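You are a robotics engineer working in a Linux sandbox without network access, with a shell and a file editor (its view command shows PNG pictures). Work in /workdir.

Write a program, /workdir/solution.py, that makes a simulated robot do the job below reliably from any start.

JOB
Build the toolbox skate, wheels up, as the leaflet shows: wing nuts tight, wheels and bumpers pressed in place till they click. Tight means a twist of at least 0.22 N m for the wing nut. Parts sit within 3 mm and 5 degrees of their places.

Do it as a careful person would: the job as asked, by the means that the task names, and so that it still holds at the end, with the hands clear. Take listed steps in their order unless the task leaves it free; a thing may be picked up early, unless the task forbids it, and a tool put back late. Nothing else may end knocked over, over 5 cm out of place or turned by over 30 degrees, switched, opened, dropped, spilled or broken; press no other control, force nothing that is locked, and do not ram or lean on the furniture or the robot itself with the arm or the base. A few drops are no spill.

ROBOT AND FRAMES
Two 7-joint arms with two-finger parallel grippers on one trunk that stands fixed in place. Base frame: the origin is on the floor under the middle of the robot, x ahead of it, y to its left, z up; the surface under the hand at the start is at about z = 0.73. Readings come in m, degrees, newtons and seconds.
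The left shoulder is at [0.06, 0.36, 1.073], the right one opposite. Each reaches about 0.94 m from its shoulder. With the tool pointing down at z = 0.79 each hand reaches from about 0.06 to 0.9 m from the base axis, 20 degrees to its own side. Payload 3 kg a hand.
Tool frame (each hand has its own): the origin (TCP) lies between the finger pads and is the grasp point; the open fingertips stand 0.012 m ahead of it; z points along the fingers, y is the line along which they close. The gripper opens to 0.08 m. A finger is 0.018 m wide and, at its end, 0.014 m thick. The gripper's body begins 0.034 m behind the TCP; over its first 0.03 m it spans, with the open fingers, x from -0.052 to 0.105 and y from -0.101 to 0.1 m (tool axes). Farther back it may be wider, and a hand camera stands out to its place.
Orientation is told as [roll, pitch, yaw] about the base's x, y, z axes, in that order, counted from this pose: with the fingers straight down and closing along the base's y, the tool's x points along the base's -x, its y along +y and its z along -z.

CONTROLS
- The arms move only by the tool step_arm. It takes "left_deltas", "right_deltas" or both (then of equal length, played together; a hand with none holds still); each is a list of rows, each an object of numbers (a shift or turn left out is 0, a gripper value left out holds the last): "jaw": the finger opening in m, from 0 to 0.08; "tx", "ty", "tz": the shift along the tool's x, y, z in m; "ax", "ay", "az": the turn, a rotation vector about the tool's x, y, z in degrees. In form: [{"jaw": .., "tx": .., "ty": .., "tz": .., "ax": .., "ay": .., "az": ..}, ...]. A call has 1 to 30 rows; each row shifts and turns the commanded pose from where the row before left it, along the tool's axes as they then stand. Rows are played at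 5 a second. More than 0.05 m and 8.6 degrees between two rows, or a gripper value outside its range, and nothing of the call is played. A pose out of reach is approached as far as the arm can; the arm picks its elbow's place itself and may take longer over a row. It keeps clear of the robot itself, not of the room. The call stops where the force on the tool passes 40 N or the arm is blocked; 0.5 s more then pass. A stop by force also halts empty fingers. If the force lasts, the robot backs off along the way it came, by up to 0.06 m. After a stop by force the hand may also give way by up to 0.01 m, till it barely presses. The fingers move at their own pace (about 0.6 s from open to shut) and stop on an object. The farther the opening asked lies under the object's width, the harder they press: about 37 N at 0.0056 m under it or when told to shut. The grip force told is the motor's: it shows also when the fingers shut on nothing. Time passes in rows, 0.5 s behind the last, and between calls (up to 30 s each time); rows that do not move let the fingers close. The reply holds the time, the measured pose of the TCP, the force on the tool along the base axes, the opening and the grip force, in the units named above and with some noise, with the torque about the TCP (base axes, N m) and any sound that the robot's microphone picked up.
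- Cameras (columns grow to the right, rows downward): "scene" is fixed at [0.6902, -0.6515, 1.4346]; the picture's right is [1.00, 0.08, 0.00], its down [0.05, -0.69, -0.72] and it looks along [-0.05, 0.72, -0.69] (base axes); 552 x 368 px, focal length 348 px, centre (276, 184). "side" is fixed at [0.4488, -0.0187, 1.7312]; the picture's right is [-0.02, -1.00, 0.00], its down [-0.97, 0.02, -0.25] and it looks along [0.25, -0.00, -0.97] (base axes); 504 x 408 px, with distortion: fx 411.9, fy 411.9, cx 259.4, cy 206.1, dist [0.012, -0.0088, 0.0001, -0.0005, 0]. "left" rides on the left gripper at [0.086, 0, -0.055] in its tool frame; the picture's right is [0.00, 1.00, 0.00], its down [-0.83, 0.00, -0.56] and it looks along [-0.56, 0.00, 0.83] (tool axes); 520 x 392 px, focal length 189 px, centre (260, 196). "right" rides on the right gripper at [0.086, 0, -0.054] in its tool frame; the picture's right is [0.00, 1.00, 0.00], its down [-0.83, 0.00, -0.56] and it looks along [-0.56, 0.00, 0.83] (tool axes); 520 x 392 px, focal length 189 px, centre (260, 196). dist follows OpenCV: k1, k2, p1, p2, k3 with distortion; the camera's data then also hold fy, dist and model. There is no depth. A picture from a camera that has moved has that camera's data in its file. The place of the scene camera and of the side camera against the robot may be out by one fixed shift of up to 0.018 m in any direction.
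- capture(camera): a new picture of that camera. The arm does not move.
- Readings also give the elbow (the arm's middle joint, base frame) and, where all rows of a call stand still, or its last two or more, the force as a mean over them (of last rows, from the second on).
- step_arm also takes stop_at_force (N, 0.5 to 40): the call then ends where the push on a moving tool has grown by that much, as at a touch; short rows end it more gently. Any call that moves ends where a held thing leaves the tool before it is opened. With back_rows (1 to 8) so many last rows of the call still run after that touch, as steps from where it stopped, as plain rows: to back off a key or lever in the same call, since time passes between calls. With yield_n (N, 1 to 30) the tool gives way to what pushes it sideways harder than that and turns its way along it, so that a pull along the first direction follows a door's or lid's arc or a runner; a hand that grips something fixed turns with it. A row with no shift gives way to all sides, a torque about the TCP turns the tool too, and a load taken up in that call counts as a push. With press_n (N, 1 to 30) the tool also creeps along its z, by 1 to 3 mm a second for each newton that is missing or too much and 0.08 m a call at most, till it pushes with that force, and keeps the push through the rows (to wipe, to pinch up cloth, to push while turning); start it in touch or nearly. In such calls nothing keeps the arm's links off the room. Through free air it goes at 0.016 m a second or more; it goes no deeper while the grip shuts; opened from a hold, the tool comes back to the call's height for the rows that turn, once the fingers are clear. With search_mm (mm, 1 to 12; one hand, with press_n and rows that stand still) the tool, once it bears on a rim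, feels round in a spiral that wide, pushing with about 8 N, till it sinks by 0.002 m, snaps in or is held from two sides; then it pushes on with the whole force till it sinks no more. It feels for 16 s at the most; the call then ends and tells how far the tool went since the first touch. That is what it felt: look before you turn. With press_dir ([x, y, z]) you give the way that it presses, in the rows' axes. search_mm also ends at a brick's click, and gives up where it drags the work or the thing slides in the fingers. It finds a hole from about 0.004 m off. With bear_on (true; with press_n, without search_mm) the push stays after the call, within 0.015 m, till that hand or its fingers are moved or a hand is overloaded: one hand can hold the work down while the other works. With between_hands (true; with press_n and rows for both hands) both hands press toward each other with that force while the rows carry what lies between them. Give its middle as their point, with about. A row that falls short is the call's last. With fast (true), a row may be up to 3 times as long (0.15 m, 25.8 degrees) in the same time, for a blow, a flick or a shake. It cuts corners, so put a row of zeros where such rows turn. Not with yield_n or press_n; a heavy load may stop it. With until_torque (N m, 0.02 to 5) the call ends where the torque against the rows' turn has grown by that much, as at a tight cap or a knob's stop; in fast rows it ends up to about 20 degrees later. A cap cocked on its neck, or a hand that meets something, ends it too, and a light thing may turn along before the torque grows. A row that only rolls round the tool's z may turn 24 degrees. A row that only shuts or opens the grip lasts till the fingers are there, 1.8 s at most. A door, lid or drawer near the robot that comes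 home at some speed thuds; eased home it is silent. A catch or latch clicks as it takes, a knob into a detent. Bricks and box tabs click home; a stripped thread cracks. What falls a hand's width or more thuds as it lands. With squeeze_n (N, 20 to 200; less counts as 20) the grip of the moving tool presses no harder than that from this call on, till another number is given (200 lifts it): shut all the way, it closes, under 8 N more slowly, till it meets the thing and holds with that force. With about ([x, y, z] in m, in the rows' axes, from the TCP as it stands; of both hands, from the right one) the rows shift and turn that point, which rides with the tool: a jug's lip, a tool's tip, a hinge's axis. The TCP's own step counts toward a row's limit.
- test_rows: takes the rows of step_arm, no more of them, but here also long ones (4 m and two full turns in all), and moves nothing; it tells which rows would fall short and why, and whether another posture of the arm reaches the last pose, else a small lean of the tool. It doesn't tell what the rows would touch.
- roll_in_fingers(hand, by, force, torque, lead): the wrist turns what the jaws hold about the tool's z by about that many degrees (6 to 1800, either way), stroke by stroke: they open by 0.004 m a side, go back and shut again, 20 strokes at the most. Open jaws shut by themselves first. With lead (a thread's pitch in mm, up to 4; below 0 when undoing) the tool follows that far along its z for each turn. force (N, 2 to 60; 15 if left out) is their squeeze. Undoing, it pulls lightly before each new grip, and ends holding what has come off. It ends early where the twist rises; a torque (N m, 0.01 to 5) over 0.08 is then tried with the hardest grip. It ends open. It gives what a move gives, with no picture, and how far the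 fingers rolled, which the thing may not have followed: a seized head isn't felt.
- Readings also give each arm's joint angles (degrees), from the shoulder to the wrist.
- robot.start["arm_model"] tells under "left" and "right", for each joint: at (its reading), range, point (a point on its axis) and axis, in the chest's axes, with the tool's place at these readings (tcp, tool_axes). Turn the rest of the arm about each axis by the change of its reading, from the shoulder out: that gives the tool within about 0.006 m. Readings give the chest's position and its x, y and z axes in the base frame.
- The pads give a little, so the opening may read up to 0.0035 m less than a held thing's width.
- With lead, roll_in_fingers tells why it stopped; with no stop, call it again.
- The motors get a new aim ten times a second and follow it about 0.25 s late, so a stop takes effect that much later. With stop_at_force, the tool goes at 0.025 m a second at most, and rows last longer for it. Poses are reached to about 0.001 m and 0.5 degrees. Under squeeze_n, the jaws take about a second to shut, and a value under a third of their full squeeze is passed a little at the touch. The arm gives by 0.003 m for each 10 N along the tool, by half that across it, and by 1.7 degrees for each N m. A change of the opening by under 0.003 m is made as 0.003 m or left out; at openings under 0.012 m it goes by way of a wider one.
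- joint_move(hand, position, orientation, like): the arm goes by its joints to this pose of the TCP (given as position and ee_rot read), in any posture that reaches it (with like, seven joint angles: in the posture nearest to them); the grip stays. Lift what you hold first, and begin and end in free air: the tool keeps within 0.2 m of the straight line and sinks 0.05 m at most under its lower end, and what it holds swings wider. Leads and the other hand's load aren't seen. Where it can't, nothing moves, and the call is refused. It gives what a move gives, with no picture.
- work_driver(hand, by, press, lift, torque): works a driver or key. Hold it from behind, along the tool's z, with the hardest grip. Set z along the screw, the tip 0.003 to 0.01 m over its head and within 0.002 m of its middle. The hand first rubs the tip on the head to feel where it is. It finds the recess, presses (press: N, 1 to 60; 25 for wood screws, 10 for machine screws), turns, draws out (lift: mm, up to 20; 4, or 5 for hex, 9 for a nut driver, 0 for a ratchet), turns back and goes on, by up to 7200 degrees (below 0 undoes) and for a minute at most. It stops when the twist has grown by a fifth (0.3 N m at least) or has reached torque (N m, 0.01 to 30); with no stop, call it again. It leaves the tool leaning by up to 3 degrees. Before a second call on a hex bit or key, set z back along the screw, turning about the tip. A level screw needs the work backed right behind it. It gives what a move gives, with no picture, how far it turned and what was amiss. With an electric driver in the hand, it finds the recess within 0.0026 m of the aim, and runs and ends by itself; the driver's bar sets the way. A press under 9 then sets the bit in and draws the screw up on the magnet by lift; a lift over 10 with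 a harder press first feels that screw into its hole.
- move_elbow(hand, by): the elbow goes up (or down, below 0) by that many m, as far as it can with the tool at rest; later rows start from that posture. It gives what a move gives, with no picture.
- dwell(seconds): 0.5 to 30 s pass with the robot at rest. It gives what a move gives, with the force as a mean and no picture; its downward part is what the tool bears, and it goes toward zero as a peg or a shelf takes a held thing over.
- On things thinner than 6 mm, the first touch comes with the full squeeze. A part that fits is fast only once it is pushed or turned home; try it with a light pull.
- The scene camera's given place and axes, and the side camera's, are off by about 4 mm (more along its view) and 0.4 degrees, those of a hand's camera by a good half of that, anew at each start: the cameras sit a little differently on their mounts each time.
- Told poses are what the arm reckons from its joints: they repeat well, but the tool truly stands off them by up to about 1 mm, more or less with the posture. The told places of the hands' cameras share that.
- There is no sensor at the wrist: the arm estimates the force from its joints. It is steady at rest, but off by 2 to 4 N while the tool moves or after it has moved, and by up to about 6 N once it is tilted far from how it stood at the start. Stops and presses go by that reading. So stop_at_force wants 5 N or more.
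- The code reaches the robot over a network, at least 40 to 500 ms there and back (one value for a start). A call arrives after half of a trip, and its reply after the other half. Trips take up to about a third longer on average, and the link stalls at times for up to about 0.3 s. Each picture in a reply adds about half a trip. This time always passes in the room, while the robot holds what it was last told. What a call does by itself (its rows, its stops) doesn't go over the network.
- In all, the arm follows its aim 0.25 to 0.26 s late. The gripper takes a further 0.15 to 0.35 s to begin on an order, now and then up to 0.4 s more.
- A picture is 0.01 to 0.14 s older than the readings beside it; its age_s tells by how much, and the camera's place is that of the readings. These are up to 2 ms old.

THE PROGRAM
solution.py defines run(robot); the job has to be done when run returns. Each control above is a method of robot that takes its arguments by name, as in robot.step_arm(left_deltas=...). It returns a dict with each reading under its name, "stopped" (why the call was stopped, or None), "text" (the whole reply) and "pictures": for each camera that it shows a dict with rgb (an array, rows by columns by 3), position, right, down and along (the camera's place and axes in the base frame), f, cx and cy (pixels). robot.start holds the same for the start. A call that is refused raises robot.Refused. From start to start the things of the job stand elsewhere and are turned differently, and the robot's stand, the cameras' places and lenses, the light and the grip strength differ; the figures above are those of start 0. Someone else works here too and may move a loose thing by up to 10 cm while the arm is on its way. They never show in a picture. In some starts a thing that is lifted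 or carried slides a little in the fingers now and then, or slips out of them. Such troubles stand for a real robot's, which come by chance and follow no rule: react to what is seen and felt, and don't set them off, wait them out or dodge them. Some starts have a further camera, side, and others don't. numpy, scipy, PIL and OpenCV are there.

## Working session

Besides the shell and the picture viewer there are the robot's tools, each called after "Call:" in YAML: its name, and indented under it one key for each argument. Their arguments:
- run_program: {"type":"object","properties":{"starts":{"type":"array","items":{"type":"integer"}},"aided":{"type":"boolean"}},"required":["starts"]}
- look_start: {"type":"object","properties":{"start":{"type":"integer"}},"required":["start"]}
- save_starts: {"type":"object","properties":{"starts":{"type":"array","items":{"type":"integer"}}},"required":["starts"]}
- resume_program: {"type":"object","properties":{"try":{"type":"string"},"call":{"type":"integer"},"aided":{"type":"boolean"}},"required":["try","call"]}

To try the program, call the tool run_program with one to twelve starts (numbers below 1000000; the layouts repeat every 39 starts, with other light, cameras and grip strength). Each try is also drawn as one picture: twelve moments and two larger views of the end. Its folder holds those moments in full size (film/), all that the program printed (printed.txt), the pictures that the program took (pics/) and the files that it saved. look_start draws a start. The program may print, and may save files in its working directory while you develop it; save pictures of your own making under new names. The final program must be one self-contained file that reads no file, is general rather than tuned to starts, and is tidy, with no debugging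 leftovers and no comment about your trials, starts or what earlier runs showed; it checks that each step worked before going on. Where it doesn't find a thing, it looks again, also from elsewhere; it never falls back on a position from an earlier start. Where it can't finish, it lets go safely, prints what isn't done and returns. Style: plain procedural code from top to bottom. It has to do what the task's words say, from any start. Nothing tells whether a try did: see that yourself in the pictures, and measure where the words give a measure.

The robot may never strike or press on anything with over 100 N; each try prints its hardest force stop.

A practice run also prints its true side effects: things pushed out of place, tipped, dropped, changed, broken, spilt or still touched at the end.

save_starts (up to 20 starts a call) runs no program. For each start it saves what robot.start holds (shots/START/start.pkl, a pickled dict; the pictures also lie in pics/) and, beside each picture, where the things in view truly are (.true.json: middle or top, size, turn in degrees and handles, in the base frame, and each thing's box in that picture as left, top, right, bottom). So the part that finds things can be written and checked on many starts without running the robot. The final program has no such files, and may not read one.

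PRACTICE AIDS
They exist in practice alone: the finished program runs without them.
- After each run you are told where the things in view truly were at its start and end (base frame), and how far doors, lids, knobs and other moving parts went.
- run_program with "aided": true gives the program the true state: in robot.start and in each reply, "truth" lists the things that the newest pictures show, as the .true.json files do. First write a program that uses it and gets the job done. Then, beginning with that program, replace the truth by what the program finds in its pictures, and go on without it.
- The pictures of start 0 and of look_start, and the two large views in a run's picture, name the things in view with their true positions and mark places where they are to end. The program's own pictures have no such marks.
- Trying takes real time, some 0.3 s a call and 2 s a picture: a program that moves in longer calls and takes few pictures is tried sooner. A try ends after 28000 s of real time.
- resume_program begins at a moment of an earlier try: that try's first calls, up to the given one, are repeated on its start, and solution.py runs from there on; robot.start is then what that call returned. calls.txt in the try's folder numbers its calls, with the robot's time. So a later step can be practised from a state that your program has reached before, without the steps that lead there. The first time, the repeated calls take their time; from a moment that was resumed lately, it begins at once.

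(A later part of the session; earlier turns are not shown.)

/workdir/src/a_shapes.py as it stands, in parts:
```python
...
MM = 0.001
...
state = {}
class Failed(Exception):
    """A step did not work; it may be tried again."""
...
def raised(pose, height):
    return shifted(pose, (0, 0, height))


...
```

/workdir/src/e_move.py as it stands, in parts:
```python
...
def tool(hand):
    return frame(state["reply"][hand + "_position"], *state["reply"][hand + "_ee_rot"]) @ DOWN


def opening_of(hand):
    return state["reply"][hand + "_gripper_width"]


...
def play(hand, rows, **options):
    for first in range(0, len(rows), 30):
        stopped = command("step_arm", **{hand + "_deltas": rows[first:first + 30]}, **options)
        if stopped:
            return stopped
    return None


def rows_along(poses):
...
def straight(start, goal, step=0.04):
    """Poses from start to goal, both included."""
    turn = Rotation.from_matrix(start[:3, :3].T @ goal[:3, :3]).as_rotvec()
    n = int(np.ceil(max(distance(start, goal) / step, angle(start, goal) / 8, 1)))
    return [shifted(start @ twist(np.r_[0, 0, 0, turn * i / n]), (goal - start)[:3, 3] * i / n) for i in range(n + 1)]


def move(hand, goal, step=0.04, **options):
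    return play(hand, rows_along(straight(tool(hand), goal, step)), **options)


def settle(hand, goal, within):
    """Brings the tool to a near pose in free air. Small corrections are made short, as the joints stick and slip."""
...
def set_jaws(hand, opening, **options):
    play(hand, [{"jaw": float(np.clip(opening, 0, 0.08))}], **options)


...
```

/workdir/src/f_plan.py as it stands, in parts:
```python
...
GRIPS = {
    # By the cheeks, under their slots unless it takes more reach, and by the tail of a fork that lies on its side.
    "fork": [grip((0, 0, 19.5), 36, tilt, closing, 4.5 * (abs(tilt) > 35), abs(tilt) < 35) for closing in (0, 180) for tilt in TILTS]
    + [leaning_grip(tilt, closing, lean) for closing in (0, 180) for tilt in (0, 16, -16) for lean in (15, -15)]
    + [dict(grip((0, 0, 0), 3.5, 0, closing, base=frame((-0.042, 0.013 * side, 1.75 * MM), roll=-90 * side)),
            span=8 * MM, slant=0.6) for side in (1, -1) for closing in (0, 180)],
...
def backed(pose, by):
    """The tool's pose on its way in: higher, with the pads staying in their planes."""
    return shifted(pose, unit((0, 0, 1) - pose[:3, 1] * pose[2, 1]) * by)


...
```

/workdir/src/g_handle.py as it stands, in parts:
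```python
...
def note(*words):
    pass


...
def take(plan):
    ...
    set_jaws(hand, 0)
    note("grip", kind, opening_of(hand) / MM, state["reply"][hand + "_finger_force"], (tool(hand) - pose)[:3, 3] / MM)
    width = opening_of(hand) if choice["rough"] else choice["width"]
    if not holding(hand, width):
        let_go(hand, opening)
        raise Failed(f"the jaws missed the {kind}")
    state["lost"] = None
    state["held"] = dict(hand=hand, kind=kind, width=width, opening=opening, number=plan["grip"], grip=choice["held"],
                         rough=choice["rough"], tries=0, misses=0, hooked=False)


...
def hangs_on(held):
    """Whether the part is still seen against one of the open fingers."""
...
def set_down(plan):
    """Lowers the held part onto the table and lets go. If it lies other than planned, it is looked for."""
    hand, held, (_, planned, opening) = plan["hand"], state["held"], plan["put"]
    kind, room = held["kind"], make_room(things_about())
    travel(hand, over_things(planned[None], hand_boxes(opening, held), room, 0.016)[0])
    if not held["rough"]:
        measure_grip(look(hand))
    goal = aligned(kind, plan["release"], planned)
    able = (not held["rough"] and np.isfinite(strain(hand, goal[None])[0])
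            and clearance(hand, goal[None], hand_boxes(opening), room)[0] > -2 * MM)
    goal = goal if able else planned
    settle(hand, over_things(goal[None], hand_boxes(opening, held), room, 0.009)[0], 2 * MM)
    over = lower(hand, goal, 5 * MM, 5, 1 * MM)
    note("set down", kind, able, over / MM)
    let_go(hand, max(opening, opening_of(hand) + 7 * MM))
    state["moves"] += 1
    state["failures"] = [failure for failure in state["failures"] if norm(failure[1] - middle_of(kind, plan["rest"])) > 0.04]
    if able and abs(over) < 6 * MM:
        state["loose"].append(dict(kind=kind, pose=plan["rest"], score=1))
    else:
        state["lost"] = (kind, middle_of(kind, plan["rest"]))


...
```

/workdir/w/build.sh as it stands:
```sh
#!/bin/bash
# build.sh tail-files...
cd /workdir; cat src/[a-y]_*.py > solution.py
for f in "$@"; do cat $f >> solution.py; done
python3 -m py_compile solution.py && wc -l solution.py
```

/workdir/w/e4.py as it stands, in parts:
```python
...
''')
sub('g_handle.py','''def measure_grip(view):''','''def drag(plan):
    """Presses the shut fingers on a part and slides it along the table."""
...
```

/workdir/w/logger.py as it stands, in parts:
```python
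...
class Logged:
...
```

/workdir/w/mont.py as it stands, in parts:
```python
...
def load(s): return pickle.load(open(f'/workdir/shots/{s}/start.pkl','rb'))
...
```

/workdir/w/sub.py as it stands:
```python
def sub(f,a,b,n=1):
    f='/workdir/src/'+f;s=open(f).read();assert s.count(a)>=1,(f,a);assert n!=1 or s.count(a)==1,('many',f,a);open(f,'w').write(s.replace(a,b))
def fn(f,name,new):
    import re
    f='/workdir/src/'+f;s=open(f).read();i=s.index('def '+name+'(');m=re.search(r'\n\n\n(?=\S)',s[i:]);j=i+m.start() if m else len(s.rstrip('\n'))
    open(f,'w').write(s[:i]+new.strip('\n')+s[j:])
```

```bash
cd /workdir && cat src/e_move.py && cat w/x1.py w/logger.py w/tail.py
```

```text
# ---------------------------------------------------------------- moving

def tool(hand):
    return frame(state["reply"][hand + "_position"], *state["reply"][hand + "_ee_rot"]) @ DOWN


def opening_of(hand):
    return state["reply"][hand + "_gripper_width"]


def holding(hand, width):
    """Whether the jaws press on a thing of about this width; rubber is squashed a good deal."""
    return (max(0.68 * width - 2 * MM, 1 * MM) < opening_of(hand) < width + 6.5 * MM
            and state["reply"][hand + "_finger_force"] > 1.5)


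def command(name, **arguments):
    """Gives the robot an order that moves it; tells why that was stopped, if it was."""
    try:
        state["reply"] = getattr(state["robot"], name)(**arguments)
    except state["robot"].Refused as refusal:
        raise Failed(f"refused: {refusal}") from None
    state["heard"] += str(state["reply"].get("heard") or "")
    return state["reply"]["stopped"]


def play(hand, rows, **options):
    for first in range(0, len(rows), 30):
        stopped = command("step_arm", **{hand + "_deltas": rows[first:first + 30]}, **options)
        if stopped:
            return stopped
    return None


def rows_along(poses):
    rows = []
    for here, there in zip(poses, poses[1:]):
        step = inv(here) @ there
        values = np.r_[step[:3, 3], Rotation.from_matrix(step[:3, :3]).as_rotvec(degrees=True)]
        rows.append(dict(zip(("tx", "ty", "tz", "ax", "ay", "az"), map(float, values))))
    return rows


def straight(start, goal, step=0.04):
    """Poses from start to goal, both included."""
    turn = Rotation.from_matrix(start[:3, :3].T @ goal[:3, :3]).as_rotvec()
    n = int(np.ceil(max(distance(start, goal) / step, angle(start, goal) / 8, 1)))
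    return [shifted(start @ twist(np.r_[0, 0, 0, turn * i / n]), (goal - start)[:3, 3] * i / n) for i in range(n + 1)]


def move(hand, goal, step=0.04, **options):
    return play(hand, rows_along(straight(tool(hand), goal, step)), **options)


def settle(hand, goal, within):
    """Brings the tool to a near pose in free air. Small corrections are made short, as the joints stick and slip."""
    for _ in range(3):
        off = (goal - tool(hand))[:3, 3]
        if norm(off * (1, 1, 0.5)) < within and angle(tool(hand), goal) < 0.8:
            return
        if move(hand, shifted(goal, -unit(off) * 0.3 * norm(off) * (norm(off) < 2 * MM)), 0.02):
            raise Failed("the arm was stopped")
    if distance(tool(hand), goal) > 3 * MM or angle(tool(hand), goal) > 2:
        raise Failed("the arm fell short")


def set_jaws(hand, opening, **options):
    play(hand, [{"jaw": float(np.clip(opening, 0, 0.08))}], **options)


def leaning(z):
    """The smallest turn that takes straight down into the direction z."""
    axis = np.cross((0, 0, -1), z)
    return twist(np.r_[0, 0, 0, unit(axis) * np.arctan2(norm(axis), -z[2])])


def crossing(start, goal, via, extra_turn, step):
    """Poses of a way between two poses over a via point; lean, spin and height change evenly."""
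    spins = [inv(leaning(pose[:3, 2])) @ pose @ inv(DOWN) for pose in (start, goal)]
    first, last = (yaw_of(spin) for spin in spins)
    turn = (last - first + 180) % 360 - 180
    turn -= extra_turn * np.sign(turn)
    corners = np.array([start[:2, 3], via, goal[:2, 3]])
    marks = np.cumsum(np.r_[0, norm(np.diff(corners, axis=0), axis=1) + 1e-9])
    lean = np.degrees(np.arccos(np.clip(start[:3, 2] @ goal[:3, 2], -1, 1)))
    n = int(np.ceil(max(marks[-1] / step, abs(goal - start)[2, 3] / 0.025, np.hypot(turn, 1.1 * lean) / 7.5, 1)))
    poses = []
    for s in np.linspace(0, 1, n + 1):
        between = start + s * (goal - start)
        x, y = (np.interp(s * marks[-1], marks, values) for values in corners.T)
        poses.append(shifted(leaning(unit(between[:3, 2])) @ frame(yaw=first + s * turn) @ DOWN, (x, y, between[2, 3])))
    return np.array(poses)


def via_points(hand, start, goal, room, laden):
    """Points to pass over, the best first. A laden hand keeps to the bare table, where a fall does no harm."""
    a, b = start[:2, 3], goal[:2, 3]
    inward = unit(state["shoulder"][hand][:2] - (a + b) / 2)
    points = (a + b) / 2 + np.outer((0, 0.06, -0.07, 0.14), inward)
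    if not laden:
        return points
    ticks = np.arange(-0.28, 0.281, 0.04)
    grid = (a + b) / 2 + box(ticks, ticks, [0])[:, :2]
    harm = 1 + smooth(np.clip(room["heights"] - TABLE, 0, 0.03) / (3 * MM) + np.float32(20) * ~state["table"], 14)
    costs = 0
    for end in (a, b):
        cells = cell_of(end + (grid - end) * np.linspace(0.02, 0.98, 25)[:, None, None])
        costs = costs + harm[cells[..., 0], cells[..., 1]].mean(0) * norm(grid - end, axis=1)
    return np.vstack([grid[np.argsort(costs)[:12:2]], points])


def over_things(poses, boxes, tops, gap):
    """The poses, raised where the hand needs it to pass over things, with gentle slopes."""
    points = np.vstack([box(*(np.linspace(a, b, 2 + int((b - a) / 0.016)) for a, b in sides)) for sides in boxes])
    needed = np.array([pose[2, 3] + gap - height_over(tops, apply(pose, points)).min() for pose in poses])
    apart = abs(np.arange(len(poses)) - np.arange(len(poses))[:, None])
    heights = np.maximum(needed - 0.02 * np.maximum(apart - 1, 0), poses[:, 2, 3] - 0.025 * apart).max(1)
    return shifted(poses, np.outer(heights - poses[:, 2, 3], (0, 0, 1)))


def plan_way(hand, start, goal, boxes, room, laden):
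    """A free way from pose to pose: up, across and down. Parts are carried low and slowly."""
    spin_low, spin_high = state["spin range"][hand]
    tops = dict(heights=cv2.dilate(room["heights"], disc(4)))
    vias = via_points(hand, start, goal, room, laden)
    for gap, climb in ([(0.011, 0.07), (0.011, 1)] if laden else [(0.016, 1)]) + [(0.04, 1), (0.08, 1), (0.13, 1)]:
        for via in vias:
            for extra_turn in (0, 360):
                poses = crossing(start, goal, via, extra_turn, 0.02 if laden else 0.04)
                if laden:
                    poses[1:-1, 2, 3] = min(start[2, 3], goal[2, 3])
                poses = over_things(poses, boxes, tops, gap)
                stretch, roll, bend, spin, _ = posture(hand, poses)
                limit = max(FULL_STRETCH, stretch[0], stretch[-1]) + 1 * MM
                if (abs(np.diff(spin)).max() > 60 or stretch.max() > limit or stretch.min() < 0.235
                        or spin[1:].min() < spin_low or spin[1:].max() > spin_high
                        or bend[1:].min() < 10 or abs(roll[1:]).max() > 130
                        or poses[:, 2, 3].max() > max(start[2, 3], goal[2, 3]) + climb):
                    continue
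                if all(clearance(hand, pose[None], boxes, room)[0] > 4 * MM for pose in poses):
                    return straight(start, poses[0], 0.02), list(poses), straight(poses[-1], goal, 0.02)
    raise Failed("no free way")


def parked(hand):
    return distance(tool(hand), state["rest"][hand]) < 0.05


def travel(hand, goal, opening=None):
    """Takes the hand, and what it holds, to a pose in free air. The other hand makes room first."""
    if goal is not state["rest"][hand]:
        park(HANDS[hand == "left"])
    held = state["held"] if state["held"] and state["held"]["hand"] == hand else None
    boxes = hand_boxes(max(opening_of(hand), opening or 0), held)
    for _ in range(3):
        rows = []
        for leg in plan_way(hand, tool(hand), goal, boxes, make_room(things_about()), held is not None):
            if distance(leg[0], leg[-1]) > 0.1 * MM or len(leg) > 2 or angle(leg[0], leg[-1]) > 0.1:
                rows += rows_along(leg) + [{}]
        if opening is not None:
            rows += [{} for _ in range(5 - len(rows))]
            rows[min(2, len(rows) - 5)]["jaw"] = float(opening)
        stopped = play(hand, rows)
        if not (stopped and "left the tool" in stopped and held and holding(hand, held["width"])):
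            break
        note("still held", opening_of(hand) / MM)
    if stopped:
        raise Failed(stopped)
    if goal is not state["rest"][hand] and abs(elbow_swing(hand)) > 25:
        note("elbow", elbow_swing(hand), state["reply"][hand + "_joint angles"])
        command("move_elbow", hand=hand, by=0.3)
        note("elbow", elbow_swing(hand), state["reply"][hand + "_joint angles"], (tool(hand) - goal)[:3, 3] / MM)
    if distance(tool(hand), goal) > 0.03 or angle(tool(hand), goal) > 8:
        raise Failed("the arm fell short")


def elbow_swing(hand):
    """How far the elbow has swung aside from its highest place (degrees)."""
    shoulder = state["shoulder"][hand]
    line = unit(posture(hand, tool(hand)[None])[4][0, 1] - shoulder)
    across, elbow = unit(np.cross((0, 0, 1), line)), state["reply"][hand + "_elbow"] - shoulder
    return np.degrees(np.arctan2(elbow @ across, elbow @ np.cross(line, across)))


def wound_up(hand, limit):
    """Whether the shoulder's joints have turned against each other, as they do over many moves."""
    return abs(state["reply"][hand + "_joint angles"][2]) > limit


def park(hand):
    """Takes an empty hand out of the way and unwinds its arm there."""
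    rest = state["rest"][hand]
    if not parked(hand):
        try:
            travel(hand, rest)
        except Failed:
            move(hand, raised(tool(hand), max(TABLE + 0.16 - tool(hand)[2, 3], 0)))
    if wound_up(hand, 25) or not parked(hand):
        note("unwind", state["reply"][hand + "_joint angles"])
        command("joint_move", hand=hand, position=rest[:3, 3].tolist(), orientation=[0, 0, float(yaw_of(rest @ DOWN))],
                like=[-40, 0, 0, 140, 0, 46, -30])
        note("unwound", state["reply"][hand + "_joint angles"])
    if not parked(hand):
        raise Failed(f"the {hand} arm is in the way")


def look(hand):
    picture = state["robot"].capture(camera=hand)["pictures"][hand]
    view = make_view(picture, hand, opening_of(hand))
    if hand in state["table colour"]:
        add_colours(view)
    return view


# ---------------------------------------------------------------- looking round

def lookouts(hand, again=0):
    """Tool poses that show the deck and this hand's side of the table from four sides; others each time."""
    side = 1 if hand == "left" else -1
    spots = [(-0.07, 0.20, 0.23, 18, 0), (0.12, 0.2, 0.19, -14, -10), (-0.03, 0.16, 0.17, 0, -85),
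             (-0.12, 0.08, 0.20, 0, -185)]
    centre = np.r_[state["deck"][:2, 3], TABLE] + apply(frame(yaw=137 * again), np.array([0.04 * min(again, 3), 0, 0]))
    poses = []
    for x, y, z, pitch, yaw in spots:
        pose = frame(centre + (x, side * y, z), pitch=pitch, yaw=side * (yaw + 25 * (again % 3))) @ DOWN
        inward = unit((state["shoulder"][hand] - pose[:3, 3]) * (1, 1, 0))
        steps = np.array([shifted(pose, inward * 0.02 * i) for i in range(10)])
        poses.append(steps[np.argmin(strain(hand, steps) + np.arange(10) * 0.01)])
    return poses


def look_from(hand, poses):
    views = []
    for pose in poses:
        try:
            travel(hand, pose, 0.08)
        except Failed:
            continue
        views.append(look(hand))
    return views


def views_of(point, height, count):
    """Pictures of a point on the table from several sides, by the hand that is best placed for it."""
    hand = min(HANDS, key=lambda hand: norm(state["shoulder"][hand] - point) + 0.12 * parked(hand))
    inward = unit((state["shoulder"][hand] - point) * (1, 1, 0))
    room, boxes = make_room(things_about()), hand_boxes(0.08)
    sights = []
    for yaw in range(0, 360, 20):
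        poses = np.array([frame(np.r_[point[:2], TABLE + height + rise] + pull * inward) @ leaning((0, 0, -1) - lean * inward)
                          @ frame(yaw=yaw) @ DOWN
                          for pull, lean in ((0, 0), (0.03, 0), (0.04, 0.25), (0.08, 0.25), (0.13, 0.4)) for rise in (0, 0.04)])
        seen = (inv(poses @ state["mount"][hand]) @ np.r_[point, 1])[:, :3]
        poses = poses[(abs(seen[:, 0]) < 0.9 * seen[:, 2]) & (abs(seen[:, 1] / seen[:, 2] - 0.25) < 0.55) & (strain(hand, poses) < 4)]
        sights += list(poses[clearance(hand, poses, boxes, room) > 0.02][:1]) if len(poses) else []
    if not sights:
        return []
    eyes = unit((np.array(sights) @ state["mount"][hand])[:, :3, 3] - point)
    chosen = max(combinations(range(len(sights)), min(count, len(sights))),
                 key=lambda some: min(0.6, *(norm(eyes[i] - eyes[j]) for i, j in combinations(some, 2)), 1)
                 - sum(angle(sights[i], tool(hand)) for i in some) / 5000)
    poses = np.array(sights)[list(chosen)]
    spins = posture(hand, poses)[3]
    return look_from(hand, poses[np.argsort(spins * np.sign(spins.mean() - state["reply"][hand + "_joint angles"][6]))])


def search(kind, around=None):
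    """Looks for the missing parts of a kind: round a point, or else all over the table."""
    if around is not None:
        views = views_of(around, 0.15, 2)
    else:
        views = [view for hand in sorted(HANDS, key=parked)
                 for view in look_from(hand, lookouts(hand, state["searches"][kind]))]
        if views and support("deck", state["deck"], views, False) < 0.3:
            turned = [state["deck"] @ frame(yaw=yaw) for yaw in range(-30, 31, 3)]
            score, deck = best_fit("deck", turned, views, 110, 4, (10, 10, 0, 0, 0, 3), 2, False)
            state["deck"] = deck if score > 0.35 else state["deck"]
    views = unexplained(kind, views)
    spots = colour_spots(kind, views, 12, around) if views else []
    found = [(*fit_resting(kind, views, spot), spot) for spot in spots]
    for score, pose, spot in sorted(found, key=lambda item: -item[0])[:3 if around is not None else 8]:
        if missing(kind) <= 0:
            break
        note("spot", kind, spot, score)
        if score < 0.68 or over_deck(spot):
            near = unexplained(kind, views_of(spot, 0.085, 3))
            if len(near) < 2:
                continue
            resting_score, resting_pose = fit_resting(kind, near, spot)
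            score, pose = fit_tumbled(kind, near, spot)
            note("tumbled", resting_score, score, middle_of(kind, pose) * 1000, tilt_of(pose))
            if resting_score > score - 0.04:
                score, pose = resting_score, resting_pose
        if score > SURE:
            add_part(kind, score, pose)


def begin(robot):
    start, model = robot.start, robot.start["arm_model"]
    state.clear()
    state.update({
        "robot": robot, "reply": start, "heard": "", "held": None, "lost": None, "loose": [], "calibrated": set(),
        "moves": 0, "deck": None, "tray": None, "leaflet": None, "table colour": {}, "failures": [], "searches": dict.fromkeys(KINDS, 0),
        "grips": {kind: list(GRIPS[kind]) for kind in KINDS},
        "clutter": np.zeros(GRID.shape[:2], bool), "table": np.ones(GRID.shape[:2], bool),
        "mounted": {kind: [] for kind in KINDS}, "mount error": {hand: np.eye(4) for hand in HANDS},
        "shoulder": {hand: np.add(model[hand]["point"][0], start["chest position"]) for hand in HANDS},
        "spin range": {hand: model[hand]["range"][6] for hand in HANDS},
        "spin sense": {hand: np.sign(model[hand]["axis"][6][2]) for hand in HANDS},
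        "rest": {hand: frame((0.42, side * 0.66, 0.98), yaw=side * 10) @ DOWN for hand, side in zip(HANDS, (1, -1))},
    })
    state["mount"] = {hand: inv(tool(hand)) @ told_camera(start["pictures"][hand]) for hand in HANDS}
    return [make_view(start["pictures"][hand], hand, opening_of(hand)) for hand in HANDS]


def survey(first_views):
    """Finds the deck, corrects both cameras on it, and finds everything else. Tells whether there is a deck."""
    state["deck"] = find_deck(first_views)
    for hand in HANDS:
        if state["deck"] is None:
            side = 1 if hand == "left" else -1
            first_views += look_from(hand, [frame((0.5, side * y, 1.02), pitch=10) @ DOWN for y in (0.3, 0.05)])
            state["deck"] = find_deck(first_views)
    if state["deck"] is None:
        return False
    views = []
    for hand in HANDS[::-1]:
        own = [view for view in first_views if view["hand"] == hand] + look_from(hand, lookouts(hand))
        calibrate(own)
        learn_table_colour(own)
        views += own
    for view in views:
        add_colours(view)
    map_table(views)
    state["tray"] = find_tray(views)
    state["leaflet"] = find_leaflet(views)
    for kind in ("fork", "wheel", "bumper", "wing nut"):
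        list_parts(kind, views)
    map_clutter()
    return True


def run(robot):
    import pickle, zlib
    robot = Logged(robot); robot.txt = open('notes.txt', 'w'); robot.bad = 0
    x = robot.start["left_position"][0]
    d = "016_start125" if x > 0.47 else "016_start128"
    f = open(f"/workdir/runs/{d}/log.pkl", "rb"); last = None
    while True:
        e = pickle.load(f)
        if e[0] > 44: break
        if e[1] == "note": last = e
    state.update(pickle.loads(zlib.decompress(last[2])), robot=robot, reply=robot.start)
    h = "left"
    held = dict(hand=h, kind="fork", width=0.036, grip=raised(GRIPS["fork"][0]["held"], 0.0045))
    low = tool(h)
    def rep(name):
        r = state["reply"]; print("  ", name, np.round(r[h + "_position"], 4), r[h + "_ee_rot"], r[h + "_force"], r[h + "_torque"], (r["stopped"] or "")[:70])
    def turn(axis, by, force):
        n = int(abs(by) / 4)
        play(h, [{axis: by / n}] * n + [{}], press_n=force, press_dir=(-tool(h)[2, :3]).tolist()); rep(axis + str(by))
    for name, steps in [("pitch+", [("ay", 24, 10)]), ("pitch-", [("ay", -24, 10)]), ("twist", [("az", 20, 20), ("az", -40, 20)]), ("roll", [("ax", 12, 15), ("ax", -24, 15)])] * 2:
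        set_jaws(h, 0.048)
        for s in steps: turn(*s)
        move(h, raised(tool(h), 0.045), 0.015)
        still = hangs_on(held)
        print(name, "still hangs" if still else "FREE")
        settle(h, raised(low, 0.03), 1 * MM)
        if still:
            set_jaws(h, 0); move(h, raised(low, -0.003), 2 * MM, stop_at_force=5); rep("down")
        else:
            break


import pickle as _pk, zlib as _zl
class Logged:
    def __init__(s, robot):
        s.r = robot; s.start = robot.start; s.Refused = robot.Refused; s.n = 0; s.f = open('log.pkl', 'wb')
        s.put('start', {}, robot.start)
    def put(s, name, k, r):
        r = dict(r); r.pop('text', None) if name == 'capture' else None
        r['pictures'] = {c: dict(p, rgb=cv2.imencode('.png', p['rgb'])[1]) for c, p in (r.get('pictures') or {}).items() if c in HANDS}
        _pk.dump((s.n, name, k, r), s.f); s.f.flush()
    def note(s, what):
        _pk.dump((s.n, 'note', _zl.compress(_pk.dumps(what)), {}), s.f); s.f.flush()
    def __getattr__(s, name):
        def f(**k):
            r = getattr(s.r, name)(**k); s.n += 1; s.put(name, k, r); return r
        return f


def note(*words):
    def f(w):
        if isinstance(w, (float, np.floating)): return '%.2f' % w
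        if isinstance(w, (np.ndarray, tuple, list)) and len(w) and isinstance(w[0], (float, np.floating)):
            return '[' + ' '.join(('%.3f' if words[0] in ('PLAN', 'spot') else '%.1f') % x for x in w) + ']'
        return str(w).replace('\n', ' ')[:70]
    print('%d %.0fs' % (state['robot'].n, state['reply']['time_s']), *map(f, words), file=state['robot'].txt, flush=True)
    if words[0] in ('PLAN', 'FAILED', 'LOOK'):
        state['robot'].note({k: v for k, v in state.items() if k not in ('robot', 'reply', 'bare')})
    if words[0] in ('FAILED', 'LOOK'):
        state['robot'].bad += 1
        if state['robot'].bad > MAXBAD: raise SystemExit('too many failures')


MAXBAD = 14
_run = run
def run(robot):
    robot = Logged(robot); robot.txt = open('notes.txt', 'w'); robot.bad = 0
    try: _run(robot)
    except SystemExit as e: print(e)
    print({k: len(v) for k, v in state['mounted'].items()}, 'failures', robot.bad)
```

```bash
cd /workdir && cat src/a_shapes.py src/f_plan.py
```

```text
"""Builds the toolbox skate in the leaflet's order: forks, wing nuts, wheels, corner bumpers.

The parts are found by fitting their outlines to the pictures of the hand cameras. Each is taken with
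a grip that also suits its place on the deck; where there is none, it is set down and taken afresh.
Poses are 4 x 4 matrices in the base frame. Lengths are in m, but the parts' dimensions are in mm.
"""
from itertools import combinations

import cv2
import numpy as np
from scipy.spatial import ConvexHull
from scipy.spatial.transform import Rotation

MM = 0.001
TABLE = 0.73
DECK_TOP = TABLE + 8 * MM
HANDS = ("left", "right")
KINDS = ("fork", "wing nut", "wheel", "bumper")
inv = np.linalg.inv
norm = np.linalg.norm

# What is known of the robot and the room; filled in as the job goes on.
state = {}


class Failed(Exception):
    """A step did not work; it may be tried again."""


# ---------------------------------------------------------------- poses

def frame(position=(0, 0, 0), roll=0, pitch=0, yaw=0):
    pose = np.eye(4)
    pose[:3, :3] = Rotation.from_euler("xyz", [roll, pitch, yaw], degrees=True).as_matrix()
    pose[:3, 3] = position
    return pose


def twist(shift_and_turn):
    pose = np.eye(4)
    pose[:3, :3] = cv2.Rodrigues(np.array(shift_and_turn[3:6], float))[0]
    pose[:3, 3] = shift_and_turn[:3]
    return pose


def shifted(pose, shift):
    pose = pose.copy()
    pose[..., :3, 3] += shift
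    return pose


def raised(pose, height):
    return shifted(pose, (0, 0, height))


def apply(pose, points):
    return points @ pose[:3, :3].T + pose[:3, 3]


def distance(a, b):
    return norm(a[..., :3, 3] - b[..., :3, 3], axis=-1)


def angle(a, b):
    trace = (a[..., :3, :3] * b[..., :3, :3]).sum((-1, -2))
    return np.degrees(np.arccos(np.clip((trace - 1) / 2, -1, 1)))


def yaw_of(pose):
    return np.degrees(np.arctan2(pose[1, 0], pose[0, 0]))


def tilt_of(poses):
    """How far the z axis is from pointing up (degrees)."""
    return np.degrees(np.arccos(np.clip(poses[..., 2, 2], -1, 1)))


def unit(vectors):
    return vectors / np.maximum(norm(vectors, axis=-1, keepdims=True), 1e-12)


DOWN = frame(pitch=180)


# ---------------------------------------------------------------- shapes

def box(x, y, z):
    return np.array([(i, j, k) for i in x for j in y for k in z], float)


def prism(outline, y):
    return np.array([(x, j, z) for x, z in outline for j in y], float)


def ring(radius, z, centre=(0, 0), n=24):
    a = np.arange(n) * 2 * np.pi / n
    return np.c_[centre[0] + radius * np.cos(a), centre[1] + radius * np.sin(a), np.full(n, z)]


def lathe(profile, centre=(0, 0), n=24):
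    return np.vstack([ring(radius, z, centre, n) for radius, z in profile])


def shape(solids, marks=(), step=1.5):
    """A body of convex solids, with its edges sampled. Marks are (closed line, normal's z) on its faces."""
    solids = [np.array(corners, float) * MM for corners in solids]
    edges, planes = [], []
    for corners in solids:
        hull = ConvexHull(corners)
        planes.append(np.unique(hull.equations.round(6), axis=0))
        for i, triangle in enumerate(hull.simplices):
            for k, j in enumerate(hull.neighbors[i]):
                first, second = hull.equations[i, :3], hull.equations[j, :3]
                if j > i and first @ second < 0.9999:
                    edges.append((*corners[np.delete(triangle, k)], first, second, first @ second < 0.7))
    for line, up in marks:
        line = np.array(line, float) * MM
        edges += [(a, b, (0, 0, up), (0, 0, up), True) for a, b in zip(line, np.roll(line, 1, axis=0))]
    samples = []
    for a, b, first, second, sharp in edges:
        length = norm(b - a) / (step * MM)
        n = max(1, round(length))
        samples += [np.r_[a + (b - a) * (i + 0.5) / n, unit(b - a), first, second, sharp, length / n]
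                    for i in range(n)]
    samples = np.array(samples)
    touched = sum((samples[:, :3] @ p[:, :3].T + p[:, 3]).max(1) < 0.05 * MM for p in planes)
    corners = np.vstack(solids)
    return dict(solids=solids, planes=planes, samples=samples[touched < 2], corners=corners,
                middle=(corners.min(0) + corners.max(0)) / 2)


def fork_shape():
    """Origin: under the axle, at the locating hole; x points away from the tail."""
    solids = [box((-72, 20), (-18, 18), (0, 3.5))]
    for side in (1, -1):
        cheek = (side * 14.8, side * 18)
        solids.append(prism([(-20, 3.5), (20, 3.5), (15, 30.5), (-15, 30.5)], cheek))
        for k in (1, -1):
            prong = [(15, 30.5), (11, 43), (7, 43), (4.5, 39.8), (4.5, 30.5)]
            solids.append(prism([(k * x, z) for x, z in prong], cheek))
    return shape(solids, [(ring(4.55, z, (x, 0), 16), up) for x in (0, -58) for z, up in ((3.5, 1), (0, -1))], 2)


def nut_shape():
    """Origin: the middle of the foot; the wings lie along x."""
    wing = [(8.4, 0.6), (17.4, 11.4), (16.9, 18.4), (12.25, 18.6), (6.1, 9)]
    solids = [lathe([(8.3, 0), (8.3, 9.5)])] + [prism([(k * x, z) for x, z in wing], (-1.55, 1.55)) for k in (1, -1)]
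    return shape(solids, [(ring(4.4, 9.5, n=16), 1), (ring(4.4, 0, n=16), -1)], 1.2)


def wheel_shape():
    """Origin: the middle; the axle lies along z."""
    tread = [(22 + 3 * np.cos(a), k * (8 + 3 * np.sin(a))) for a in np.radians([0, 30, 60, 90]) for k in (1, -1)]
    solids = [lathe(tread, n=48), lathe([(3.75, -20), (3.75, 20)], n=12)]
    return shape(solids, [(ring(17.7, k * 11.2, n=36), k) for k in (1, -1)], 2.5)


def bumper_shape():
    """Origin: the middle; either face may be up."""
    body = lathe([(14, -7), (17, -4.5), (17, 4.5), (14, 7)], n=48)
    return shape([body], [(ring(5.35, 7 * k, n=16), k) for k in (1, -1)], 2)


def deck_shape():
    """Origin: the middle of the top; the long side lies along y."""
    corners = [(i, j) for i in (1, -1) for j in (1, -1)]
    solids = [np.vstack([lathe([(12, 0), (12, -4)], (63 * i, 158 * j)) for i, j in corners])]
    for i, j in corners:
        for x, y, radius, height in ((41, 55, 4, 13.5), (41, 113, 3.5, 8.3), (63, 158, 5, 12.3)):
            solids.append(lathe([(radius, 0), (radius, height - 1), (radius - 1, height)], (i * x, j * y), 12))
    return shape(solids, step=2.5)


def leaflet_shape():
    """Origin: the middle of the lower edge; x runs up the sheet. The marks are its panels and a dark drawing."""
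    panels = [(8, 139, -201, -49.5), (8, 139, 101, 201), (139, 269, -201, -101), (139, 269, 0, 101), (37, 93, -192, -58)]
    marks = [([(a, c, 0), (b, c, 0), (b, d, 0), (a, d, 0)], 1) for a, b, c, d in panels]
    return shape([box((0, 299), (-210, 210), (-1, 0))], marks, 6)


SHAPES = {
    "fork": fork_shape(),
    "wing nut": nut_shape(),
    "wheel": wheel_shape(),
    "bumper": bumper_shape(),
    "deck": deck_shape(),
    "tray": shape([box((-28, 28), (-130, 130), (0, 5))]
                  + [box((16 * k, 28 * k), (-130, 130), (5, 12)) for k in (1, -1)], step=5),
    "leaflet": leaflet_shape(),
}


def resting(kind, roll=0, pitch=0, height=0):
    """The pose of a part that rests, turned like this, on the table at the base frame's origin."""
    pose = frame(roll=roll, pitch=pitch)
    middle = apply(pose, SHAPES[kind]["middle"])
    lowest = apply(pose, SHAPES[kind]["corners"])[:, 2].min()
    return shifted(pose, (-middle[0], -middle[1], TABLE + height * MM - lowest))


def middle_of(kind, pose):
    return apply(pose, SHAPES[kind]["middle"])


def finger_solids(opening):
    """The two fingers in the tool frame, in m."""
    finger = np.vstack([box((-9.5, 9.5), (0, 14), [12]), box((-10.5, 10.5), (0, 16), [-9]),
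                        box((-13, 13), (0, 28), [-36])]) * MM
    return [(finger + (0, opening / 2, 0)) * (1, k, 1) for k in (1, -1)]


# ---------------------------------------------------------------- choosing grips

def grip(centre, width, tilt=0, closing=0, back=0, mounts=False, base=np.eye(4)):
    """The tool's pose on a part: closing along its y, or turned from there, and tilted about that line."""
    pose = base @ frame(np.array(centre) * MM, pitch=tilt, yaw=closing) @ DOWN @ frame((0, 0, -back * MM))
    return dict(pose=pose, held=pose, width=width * MM, span=width * MM, mounts=mounts, slant=0.35, rough=False)


def tip_depth(tilt):
    """How far under the TCP the tilted fingers end (mm)."""
    return 12 * np.cos(np.radians(tilt)) + 9 * abs(np.sin(np.radians(tilt)))


def low_grip(width, tilt, closing=0, mounts=False, base=np.eye(4)):
    """A grip with the fingertips just over the part's foot."""
    return grip((0, 0, tip_depth(tilt) + 2.5), width, tilt, closing, 0, mounts, base)


def leaning_grip(tilt, closing, lean):
    """A grip on a fork's cheeks from one side, for more reach; the fork rights itself as the jaws shut."""
    straight_on = grip((0, 0, 20), 36, tilt, closing, mounts=True)
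    pose = frame((0, 0, 24.5 * MM), roll=lean) @ frame(pitch=tilt, yaw=closing) @ DOWN
    return dict(straight_on, pose=pose, span=42 * MM)


TILTS = (0, 8, -8, 16, -16, 24, -24, 32, -32, 40, -40, 48, -48)
GRIPS = {
    # By the cheeks, under their slots unless it takes more reach, and by the tail of a fork that lies on its side.
    "fork": [grip((0, 0, 19.5), 36, tilt, closing, 4.5 * (abs(tilt) > 35), abs(tilt) < 35) for closing in (0, 180) for tilt in TILTS]
    + [leaning_grip(tilt, closing, lean) for closing in (0, 180) for tilt in (0, 16, -16) for lean in (15, -15)]
    + [dict(grip((0, 0, 0), 3.5, 0, closing, base=frame((-0.042, 0.013 * side, 1.75 * MM), roll=-90 * side)),
            span=8 * MM, slant=0.6) for side in (1, -1) for closing in (0, 180)],
    # By the hub, by the wing tips, askew so that the jaws turn it, and by the wing tips of a nut on its side.
    "wing nut": [low_grip(17, tilt, 0, tilt == 0) for tilt in TILTS] + [low_grip(35, tilt, 90) for tilt in TILTS]
    + [dict(low_grip(17, tilt), pose=low_grip(17, tilt, closing)["pose"], span=26 * MM)
       for tilt in TILTS[:1] + TILTS[5:] for closing in (15, -15, 30, -30, 45, -45)]
    + [dict(grip((0, tip_depth(90 - tilt) - 6.8, 16.5 if tilt < 80 else 12), 29, k * tilt, k * 90), span=35 * MM)
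       for tilt in (40, 48, 56, 70, 90) for k in (1, -1)],
    # By the sides over the axle, and across the tread.
    "wheel": [grip((0, 0, 22.5), 23, closing=90, mounts=True, base=frame(pitch=90))]
    + [grip((0, 0, 0), 50, tilt, 0, 3, abs(tilt) > 75) for tilt in TILTS + (53, -53, 58, -58, 68, -68, 80, -80, 90)],
    # Across the rim, from a face and from the side.
    "bumper": [low_grip(34, tilt, 0, abs(tilt) < 35, frame((0, 0, -7 * MM))) for tilt in TILTS + (56, -56)]
    + [grip((0, 0, 0), 34, 90)],
}

# How to let go of a part: (cost, pose at that moment, pose it falls into, turns about the vertical).
# A cost of 20 or more means that it has to be turned over further.
RELEASES = {
    "fork": [(0, resting("fork"), resting("fork"), range(0, 360, 45))]
    + [(2, resting("fork", roll=55 * k, height=7), resting("fork"), range(0, 360, 90)) for k in (1, -1)]
    + [(6, resting("fork", pitch=55 * k), resting("fork"), range(0, 360, 90)) for k in (1, -1)],
    "wing nut": [(0, resting("wing nut"), resting("wing nut"), range(0, 180, 45)),
                 (2, resting("wing nut", roll=18), resting("wing nut"), range(0, 360, 60)),
                 (20, resting("wing nut", roll=90), resting("wing nut", roll=90), range(0, 360, 60))],
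    "wheel": [(cost, resting("wheel", pitch=pitch), resting("wheel", pitch=pitch), yaws)
              for cost, pitch, yaws in ((0, 90, range(0, 180, 30)), (20, 0, [0]))],
    "bumper": [(cost, resting("bumper", pitch=pitch), resting("bumper", pitch=pitch), yaws)
               for cost, pitch, yaws in ((0, 0, [0]), (20, 90, range(0, 180, 45)))],
}


def backed(pose, by):
    """The tool's pose on its way in: higher, with the pads staying in their planes."""
    return shifted(pose, unit((0, 0, 1) - pose[:3, 1] * pose[2, 1]) * by)


def squared(kind, pose):
    """The same part with its frame chosen, and small errors removed, so that the jaws can close level."""
    if kind in ("wheel", "bumper") and pose[2, 2] < 0:
        pose = pose @ frame(roll=180)
    tilt, heading = tilt_of(pose), np.degrees(np.arctan2(pose[1, 2], pose[0, 2]))
    if kind == "wing nut" and 65 < tilt < 115:
        return frame(pose[:3, 3], roll=90, yaw=heading + 90)
    if kind in ("fork", "wing nut"):
        return frame(pose[:3, 3], yaw=yaw_of(pose)) if tilt < 4 else pose
    tilt = next((level for level in (0, 90) if abs(tilt - level) < 5), tilt)
    return frame(pose[:3, 3], pitch=tilt, yaw=heading if tilt else 0)


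def grip_options(hand, kind, pose, room, among=None, purpose="take"):
    """For each grip with which the hand can take, put or mount a part at this pose: (cost, tool pose, jaw opening)."""
    threading = purpose == "mount" and kind == "wing nut"
    turned = pose @ (SPINS if threading else SYMMETRIES[kind])
    spin_now = state["reply"][hand + "_joint angles"][6]
    options = {}
    for number in range(len(GRIPS[kind])) if among is None else among:
        choice = state["grips"][kind][number]
        if purpose == "mount" and not choice["mounts"]:
            continue
        poses = turned @ choice["pose" if purpose == "take" else "held"]
        poses = poses[(poses[:, 2, 2] < -0.5) & (abs(poses[:, 2, 1]) < choice["slant"])]
        if not len(poses):
            continue
        spin = posture(hand, poses)[3]
        costs = (strain(hand, poses) + (180 - tilt_of(poses)) / (20 if purpose == "mount" else 30)
                 + 8 * np.minimum(abs(poses[:, 2, 1]), 0.35) + abs(spin - spin_now) / 400)
        if threading:
            middle = spin - 90 * state["spin sense"][hand]
            costs += strain(hand, poses @ frame(yaw=180)) + ((middle - np.mean(state["spin range"][hand])) / 40) ** 2
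        for i in np.argsort(costs):
            if costs[i] >= options.get(number, (np.inf,))[0]:
                break
            for spare, extra in ((12 * MM, 0), (7 * MM, 0.7)):
                opening = min(choice["span" if purpose == "take" else "width"] + spare, 0.08)
                way_in = [backed(poses[i], back) for back in ((0, 0.015, 0.03) if abs(poses[i, 2, 1]) > 0.05 else (0,))]
                gap = clearance(hand, np.array(way_in), hand_boxes(opening), room).min()
                cost = costs[i] + extra + max(5 * MM - gap, 0) / (2.5 * MM)
                if gap > 0.5 * MM and cost < options.get(number, (np.inf,))[0]:
                    options[number] = (cost, poses[i], opening)
                if gap > 3 * MM or gap < -3 * MM:
                    break
    return options


def free_spots(kind, room):
    """Places on the bare table, the roomiest and handiest first."""
    bare = state["table"] & (room["heights"] < TABLE + 1 * MM)
    free = cv2.distanceTransform(bare.astype(np.uint8), cv2.DIST_L2, 5) * CELL
    handy = norm((GRID - (state["deck"][0, 3] - 0.16, state["deck"][1, 3] / 2)) * (1, 0.6), axis=2)
    merit = (1 + np.minimum(free, 0.11) - 0.25 * handy) * (free > (0.07 if kind == "fork" else 0.05))
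    return peaks(merit, 14, 55, 0.5)


def plan_set_down(part, hand, takes, mounts):
    """Where to set a part down with one of the grips in takes, so that it is best taken again."""
    kind = part["kind"]
    room = make_room(things_about(part))
    spots = free_spots(kind, room)
    best = None
    for rank, release, rest, yaws in RELEASES[kind]:
        for order, (x, y) in enumerate(spots):
            if best and best["cost"] < rank + 0.25 * order + 3:
                break
            for yaw in yaws:
                place = frame((x, y, 0), yaw=yaw)
                puts = grip_options(hand, kind, place @ release, room, takes, "put")
                if not puts:
                    continue
                number = min(puts, key=lambda n: puts[n][0] + takes[n][0])
                cost = rank + 0.25 * order + puts[number][0] + takes[number][0]
                if best and cost > best["cost"]:
                    continue
                cost += onward_cost(kind, place @ rest, room, mounts) if rank < 20 else upending_cost(kind, place @ rest, room)
                if not best or cost < best["cost"]:
                    best = dict(cost=cost, part=part, hand=hand, grip=number, take=takes[number], put=puts[number],
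                                place=None, release=place @ release, rest=place @ rest)
    return best


def onward_cost(kind, pose, room, mounts):
    """What it costs to take a part from here and mount it."""
    costs = [15]
    for hand in HANDS:
        places = [options for (own, _), options in mounts.items() if own == hand]
        takes = grip_options(hand, kind, pose, room, {number for options in places for number in options})
        costs += [takes[n][0] + options[n][0] for options in places for n in options if n in takes]
    return min(costs)


def upending_cost(kind, pose, room):
    """What it costs to take a part from here with a grip tilted enough to turn it over."""
    steep = [n for n, choice in enumerate(GRIPS[kind]) if 0.55 < abs(choice["pose"][2, 2]) < 0.7]
    return min([15] + [option[0] for hand in HANDS for option in grip_options(hand, kind, pose, room, steep).values()])


def mount_options(kind):
    room = make_room(things_about())
    return {(hand, place): grip_options(hand, kind, state["deck"] @ PLACES[kind][place], room, purpose="mount")
            for hand in HANDS for place in range(4) if place not in state["mounted"][kind]}


# Points by which a part can be pinched (mm).
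PINCH_POINTS = {"fork": np.vstack([box((-8, 8), (-16.4, 16.4), (24, 33)), box((-60, -35), (-10, 10), [1.75])]),
                "wing nut": np.array([(0, 0, 6), (13, 0, 13), (-13, 0, 13)]),
                "wheel": box([0], [0], (-4, 4)), "bumper": box([0], [0], (-3, 3))}


def body_points(kind):
    """Points on a part's edges and all through it."""
    body = SHAPES[kind]
    grid = box(*(np.arange(low + 1 * MM, high, 3 * MM) for low, high in zip(body["corners"].min(0), body["corners"].max(0))))
    depth = np.min([(grid @ planes[:, :3].T + planes[:, 3]).max(1) for planes in body["planes"]], axis=0)
    points = np.vstack([body["samples"][:, :3], grid[(depth < 0) & (depth > -3 * MM)]])
    return points[np.unique(np.rint(points / (4 * MM)), axis=0, return_index=True)[1]]


def rate_pinches(hand, part, room, values):
    """Costs and tool poses of pinches. Each is given as tilt, lean, heading, the place of its pinch point
    between the jaws and their opening (mm), and the number of that point."""
    kind = part["kind"]
    _, lean, _, x, y, z, opening, number = values.T
    points = PINCH_POINTS[kind][number.astype(int)]
    poses = np.tile(np.eye(4), (len(values), 1, 1))
    poses[:, :3, :3] = Rotation.from_euler("yxz", values[:, :3], degrees=True).as_matrix() @ DOWN[:3, :3]
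    poses[:, :3, 3] = apply(part["pose"], points * MM) - (poses[:, :3, :3] @ values[:, 3:6, None])[..., 0] * MM
    costs = (strain(hand, poses) + (180 - tilt_of(poses)) / 30 + abs(lean) / 20 + (x / 5) ** 2 + abs(y) / 10
             + (np.maximum(z - 2, 0) / 5) ** 2 + opening / 80)
    _, closing, along = (part["pose"][:3, :3].T @ poses[:, :3, :3]).transpose(2, 1, 0)
    costs += 5 * abs(closing[2]) * norm(closing[:2], axis=0)
    if kind in ("fork", "wing nut"):
        costs += 4 * abs(closing[0] * closing[1]) + 20 * np.maximum(along[2] - 0.2, 0)
    if kind == "fork":  # It is taken by the faces of its sheet: the slanted edges would squeeze it out.
        costs[abs(np.where(points[:, 2] < 5, closing[2], closing[1])) < 0.74] = np.inf
    costs[(abs(x) > 7) | (abs(y) > opening / 2 - 2) | (z > 9.5) | (z < -6) | (opening > 80) | (opening < 14)
          | (abs(lean) > 33) | (tilt_of(poses) < 120)] = np.inf
    body = apply(part["pose"], body_points(kind))
    costs[np.flatnonzero(np.isfinite(costs))[2500:]] = np.inf
    for i in np.flatnonzero(np.isfinite(costs)):
        boxes = hand_boxes(opening[i] * MM)
        on_way_in = np.vstack([apply(inv(backed(poses[i], back)), body) for back in (0, 0.012, 0.024)])
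        gaps = np.array([box_gaps(boxes[:5], on_way_in).min(), clearance(hand, poses[i][None], boxes, room)[0]])
        costs[i] += np.maximum(4.5 * MM - gaps, 0).sum() / (1.5 * MM) + 100 * (gaps < (1 * MM, -8 * MM)).any()
    return costs, poses


def plan_pinch(part, mounts):
    """For a part that no usual grip suits: a rough pinch, found by a random search, to set it down in the open."""
    kind, room = part["kind"], make_room(things_about(part))
    chance = np.random.default_rng(len(state["failures"]) + state["searches"][kind])
    low, high = np.array([(-56, -33, 0, -6, -22, -4, 18, 0), (56, 33, 360, 6, 22, 9, 80, len(PINCH_POINTS[kind]))])
    for hand in sorted(HANDS, key=lambda hand: norm(state["shoulder"][hand] - part["pose"][:3, 3])):
        values = chance.uniform(low, high, (60000, 8))
        for spread in np.linspace(0.15, 0.02, 20):
            best = values[np.argsort(rate_pinches(hand, part, room, values)[0])[:25]]
            near = np.repeat(best, 14, axis=0) + chance.normal(size=(350, 8)) * spread * (110, 50, 110, 12, 44, 13, 50, 0)
            values = np.vstack([best, near])
        cost, pose, opening = min(zip(*rate_pinches(hand, part, room, values), values[:, 6] * MM), key=lambda pinch: pinch[0])
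        if cost < 100:
            on_part = inv(squared(kind, part["pose"])) @ pose
            state["grips"][kind].append(dict(pose=on_part, held=on_part, width=opening - 9 * MM, mounts=False, slant=0.6, rough=True))
            plan = plan_set_down(part, hand, {len(state["grips"][kind]) - 1: (cost, pose, opening)}, mounts)
            if plan:
                return plan
    return None


def plan_among(parts, mounts):
    """The best errand with one of these parts: straight to a place, or else to a better spot on the table."""
    direct, indirect = [], []
    for part in parts:
        room, failed = make_room(things_about(part)), failures_at(part)
        for hand in HANDS:
            takes = {n: (cost + 3 * failed.count((hand, n)), *rest) for n, (cost, *rest)
                     in grip_options(hand, part["kind"], squared(part["kind"], part["pose"]), room).items()}
            extra = 2 * len(failed) + 20 * max(0.45 - part["score"], 0) + 0.5 * parked(hand)
            if takes:
                indirect.append((min(option[0] for option in takes.values()) + extra, extra, part, hand, takes))
            for (own, place), puts in mounts.items():
                sole = not mounts[HANDS[hand == "left"], place]
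                way = distance(part["pose"], state["deck"] @ PLACES[part["kind"]][place])
                direct += [dict(cost=takes[n][0] + puts[n][0] + extra - 1.5 * sole + 2 * way, part=part, hand=hand, grip=n,
                                take=takes[n], put=puts[n], place=place) for n in puts if own == hand and n in takes]
    best = min(direct, key=lambda plan: plan["cost"], default=None)
    detour = 3.5 + 2 * max(state["moves"] - 1, 0)
    for least, extra, part, hand, takes in sorted(indirect, key=lambda item: item[0])[:3]:
        if not best or best["cost"] > least + detour + 2:
            plan = plan_set_down(part, hand, takes, mounts)
            if plan and (not best or plan["cost"] + extra + detour < best["cost"]):
                best = dict(plan, cost=plan["cost"] + extra + detour)
    return best


def plan_next(kind):
    """The next errand for a kind. Parts that fell on the deck come first, as they may be in the way;
    then far parts, while the arms can still reach low over the deck."""
    mounts = mount_options(kind)
    parts = [part for part in state["loose"] if part["kind"] == kind]
    fresh = [part for part in parts if len(failures_at(part)) < 3]
    fallen = [part for part in fresh if over_deck(middle_of(kind, part["pose"]), 0)]
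    far = [part for part in fresh if all(norm((part["pose"][:3, 3] - state["shoulder"][hand])[:2]) > 0.8 for hand in HANDS)]
    for some in (fallen, far, fresh, parts) if any(mounts.values()) else ():
        plan = plan_among(some, mounts) if some is not parts else None
        for part in some:
            plan = plan or plan_pinch(part, mounts)
        if plan:
            return plan
    return None


def plan_clearing(kind):
    """An errand that takes a loose part of another kind out of the way of this kind's parts and places."""
    points = [middle_of(kind, part["pose"]) for part in state["loose"] if part["kind"] == kind]
    points += [(state["deck"] @ PLACES[kind][i])[:3, 3] for i in range(4) if i not in state["mounted"][kind]]
    others = [(norm(points - middle_of(part["kind"], part["pose"]), axis=1).min(), part)
              for part in state["loose"] if part["kind"] != kind]
    for apart, part in sorted(others, key=lambda item: item[0]):
        plan = apart < 0.09 and (plan_among([part], {}) or plan_pinch(part, {}))
        if plan:
            return plan
    return None
```

```bash
cd /workdir/src && cat > /tmp/e1.py <<'EOF'
from sub import *
fn('g_handle.py', 'let_go', '''def pry_loose(hand, attempt):
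    """Frees a pad that has caught on a fork: presses the fork on the table and turns the hand against it."""
    axis, turns = (("az", (20, -40, 20)), ("ay", (-24, 24)), ("ay", (24, -24)))[attempt % 3]
    set_jaws(hand, opening_of(hand) + 12 * MM)
    for degrees in turns:
        play(hand, [{axis: float(np.sign(degrees) * 4)}] * (abs(degrees) // 4), press_n=12 + 2 * min(attempt, 4),
             press_dir=(-tool(hand)[2, :3]).tolist())
        note("pried", axis, degrees, tool(hand)[:3, 3] / MM, state["reply"][hand + "_force"], state["reply"]["stopped"])


def let_go(hand, opening):
    """Opens the jaws and draws the hand back. A fork that comes along on a finger is gripped again."""
    held, state["held"] = state["held"], None
    if held and held["hooked"]:
        pry_loose(hand, held["hooked"] - 1)
    rows = rows_along(straight(tool(hand), backed(tool(hand), 0.045), 0.015))
    play(hand, [{"jaw": float(min(opening, 0.08))}] + rows + [{}])
    if held and held["kind"] == "fork" and hangs_on(held):
        set_jaws(hand, 0)
        state["held"] = dict(held, hooked=held["hooked"] + 1, tries=0)
        raise Failed("the fork stayed on a finger")
''')
sub('g_handle.py', 'hooked=False)', 'hooked=0)')
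sub('g_handle.py', '    if able and abs(over) < 6 * MM:\n', '    if able and abs(over) < 6 * MM and not held["hooked"]:\n')
EOF
PYTHONPATH=/workdir/w python3 /tmp/e1.py; cd ..; cat > w/x2.py <<'EOF'


def run(robot):
    import pickle, zlib
    robot = Logged(robot); robot.txt = open('notes.txt', 'w'); robot.bad = 0
    x = robot.start["left_position"][0]
    d = "016_start125" if x > 0.47 else "016_start128"
    f = open(f"/workdir/runs/{d}/log.pkl", "rb"); last = None
    while True:
        e = pickle.load(f)
        if e[0] > 44: break
        if e[1] == "note": last = e
    state.update(pickle.loads(zlib.decompress(last[2])), robot=robot, reply=robot.start)
    h = "left"
    state["held"] = dict(hand=h, kind="fork", width=0.036, grip=raised(GRIPS["fork"][0]["held"], 0.0045), hooked=1, tries=0)
    low = tool(h)
    set_jaws(h, 0)
    for i in range(6):
        try:
            let_go(h, 0.048); print(i, "FREE"); break
        except Failed as e:
            print(i, e)
            settle(h, raised(low, 0.02), 1 * MM)
            move(h, raised(low, -0.003), 2 * MM, stop_at_force=5)
    print(open('notes.txt').read())
EOF
w/build.sh w/logger.py w/x2.py; ls runs | tail -12
```

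```text
2056 solution.py
016_start125
016_start126
016_start128
016_start129
016_start130
017_start125
018_start125
019_start125
020_start125
021_start128
022_start125
023_start128
```

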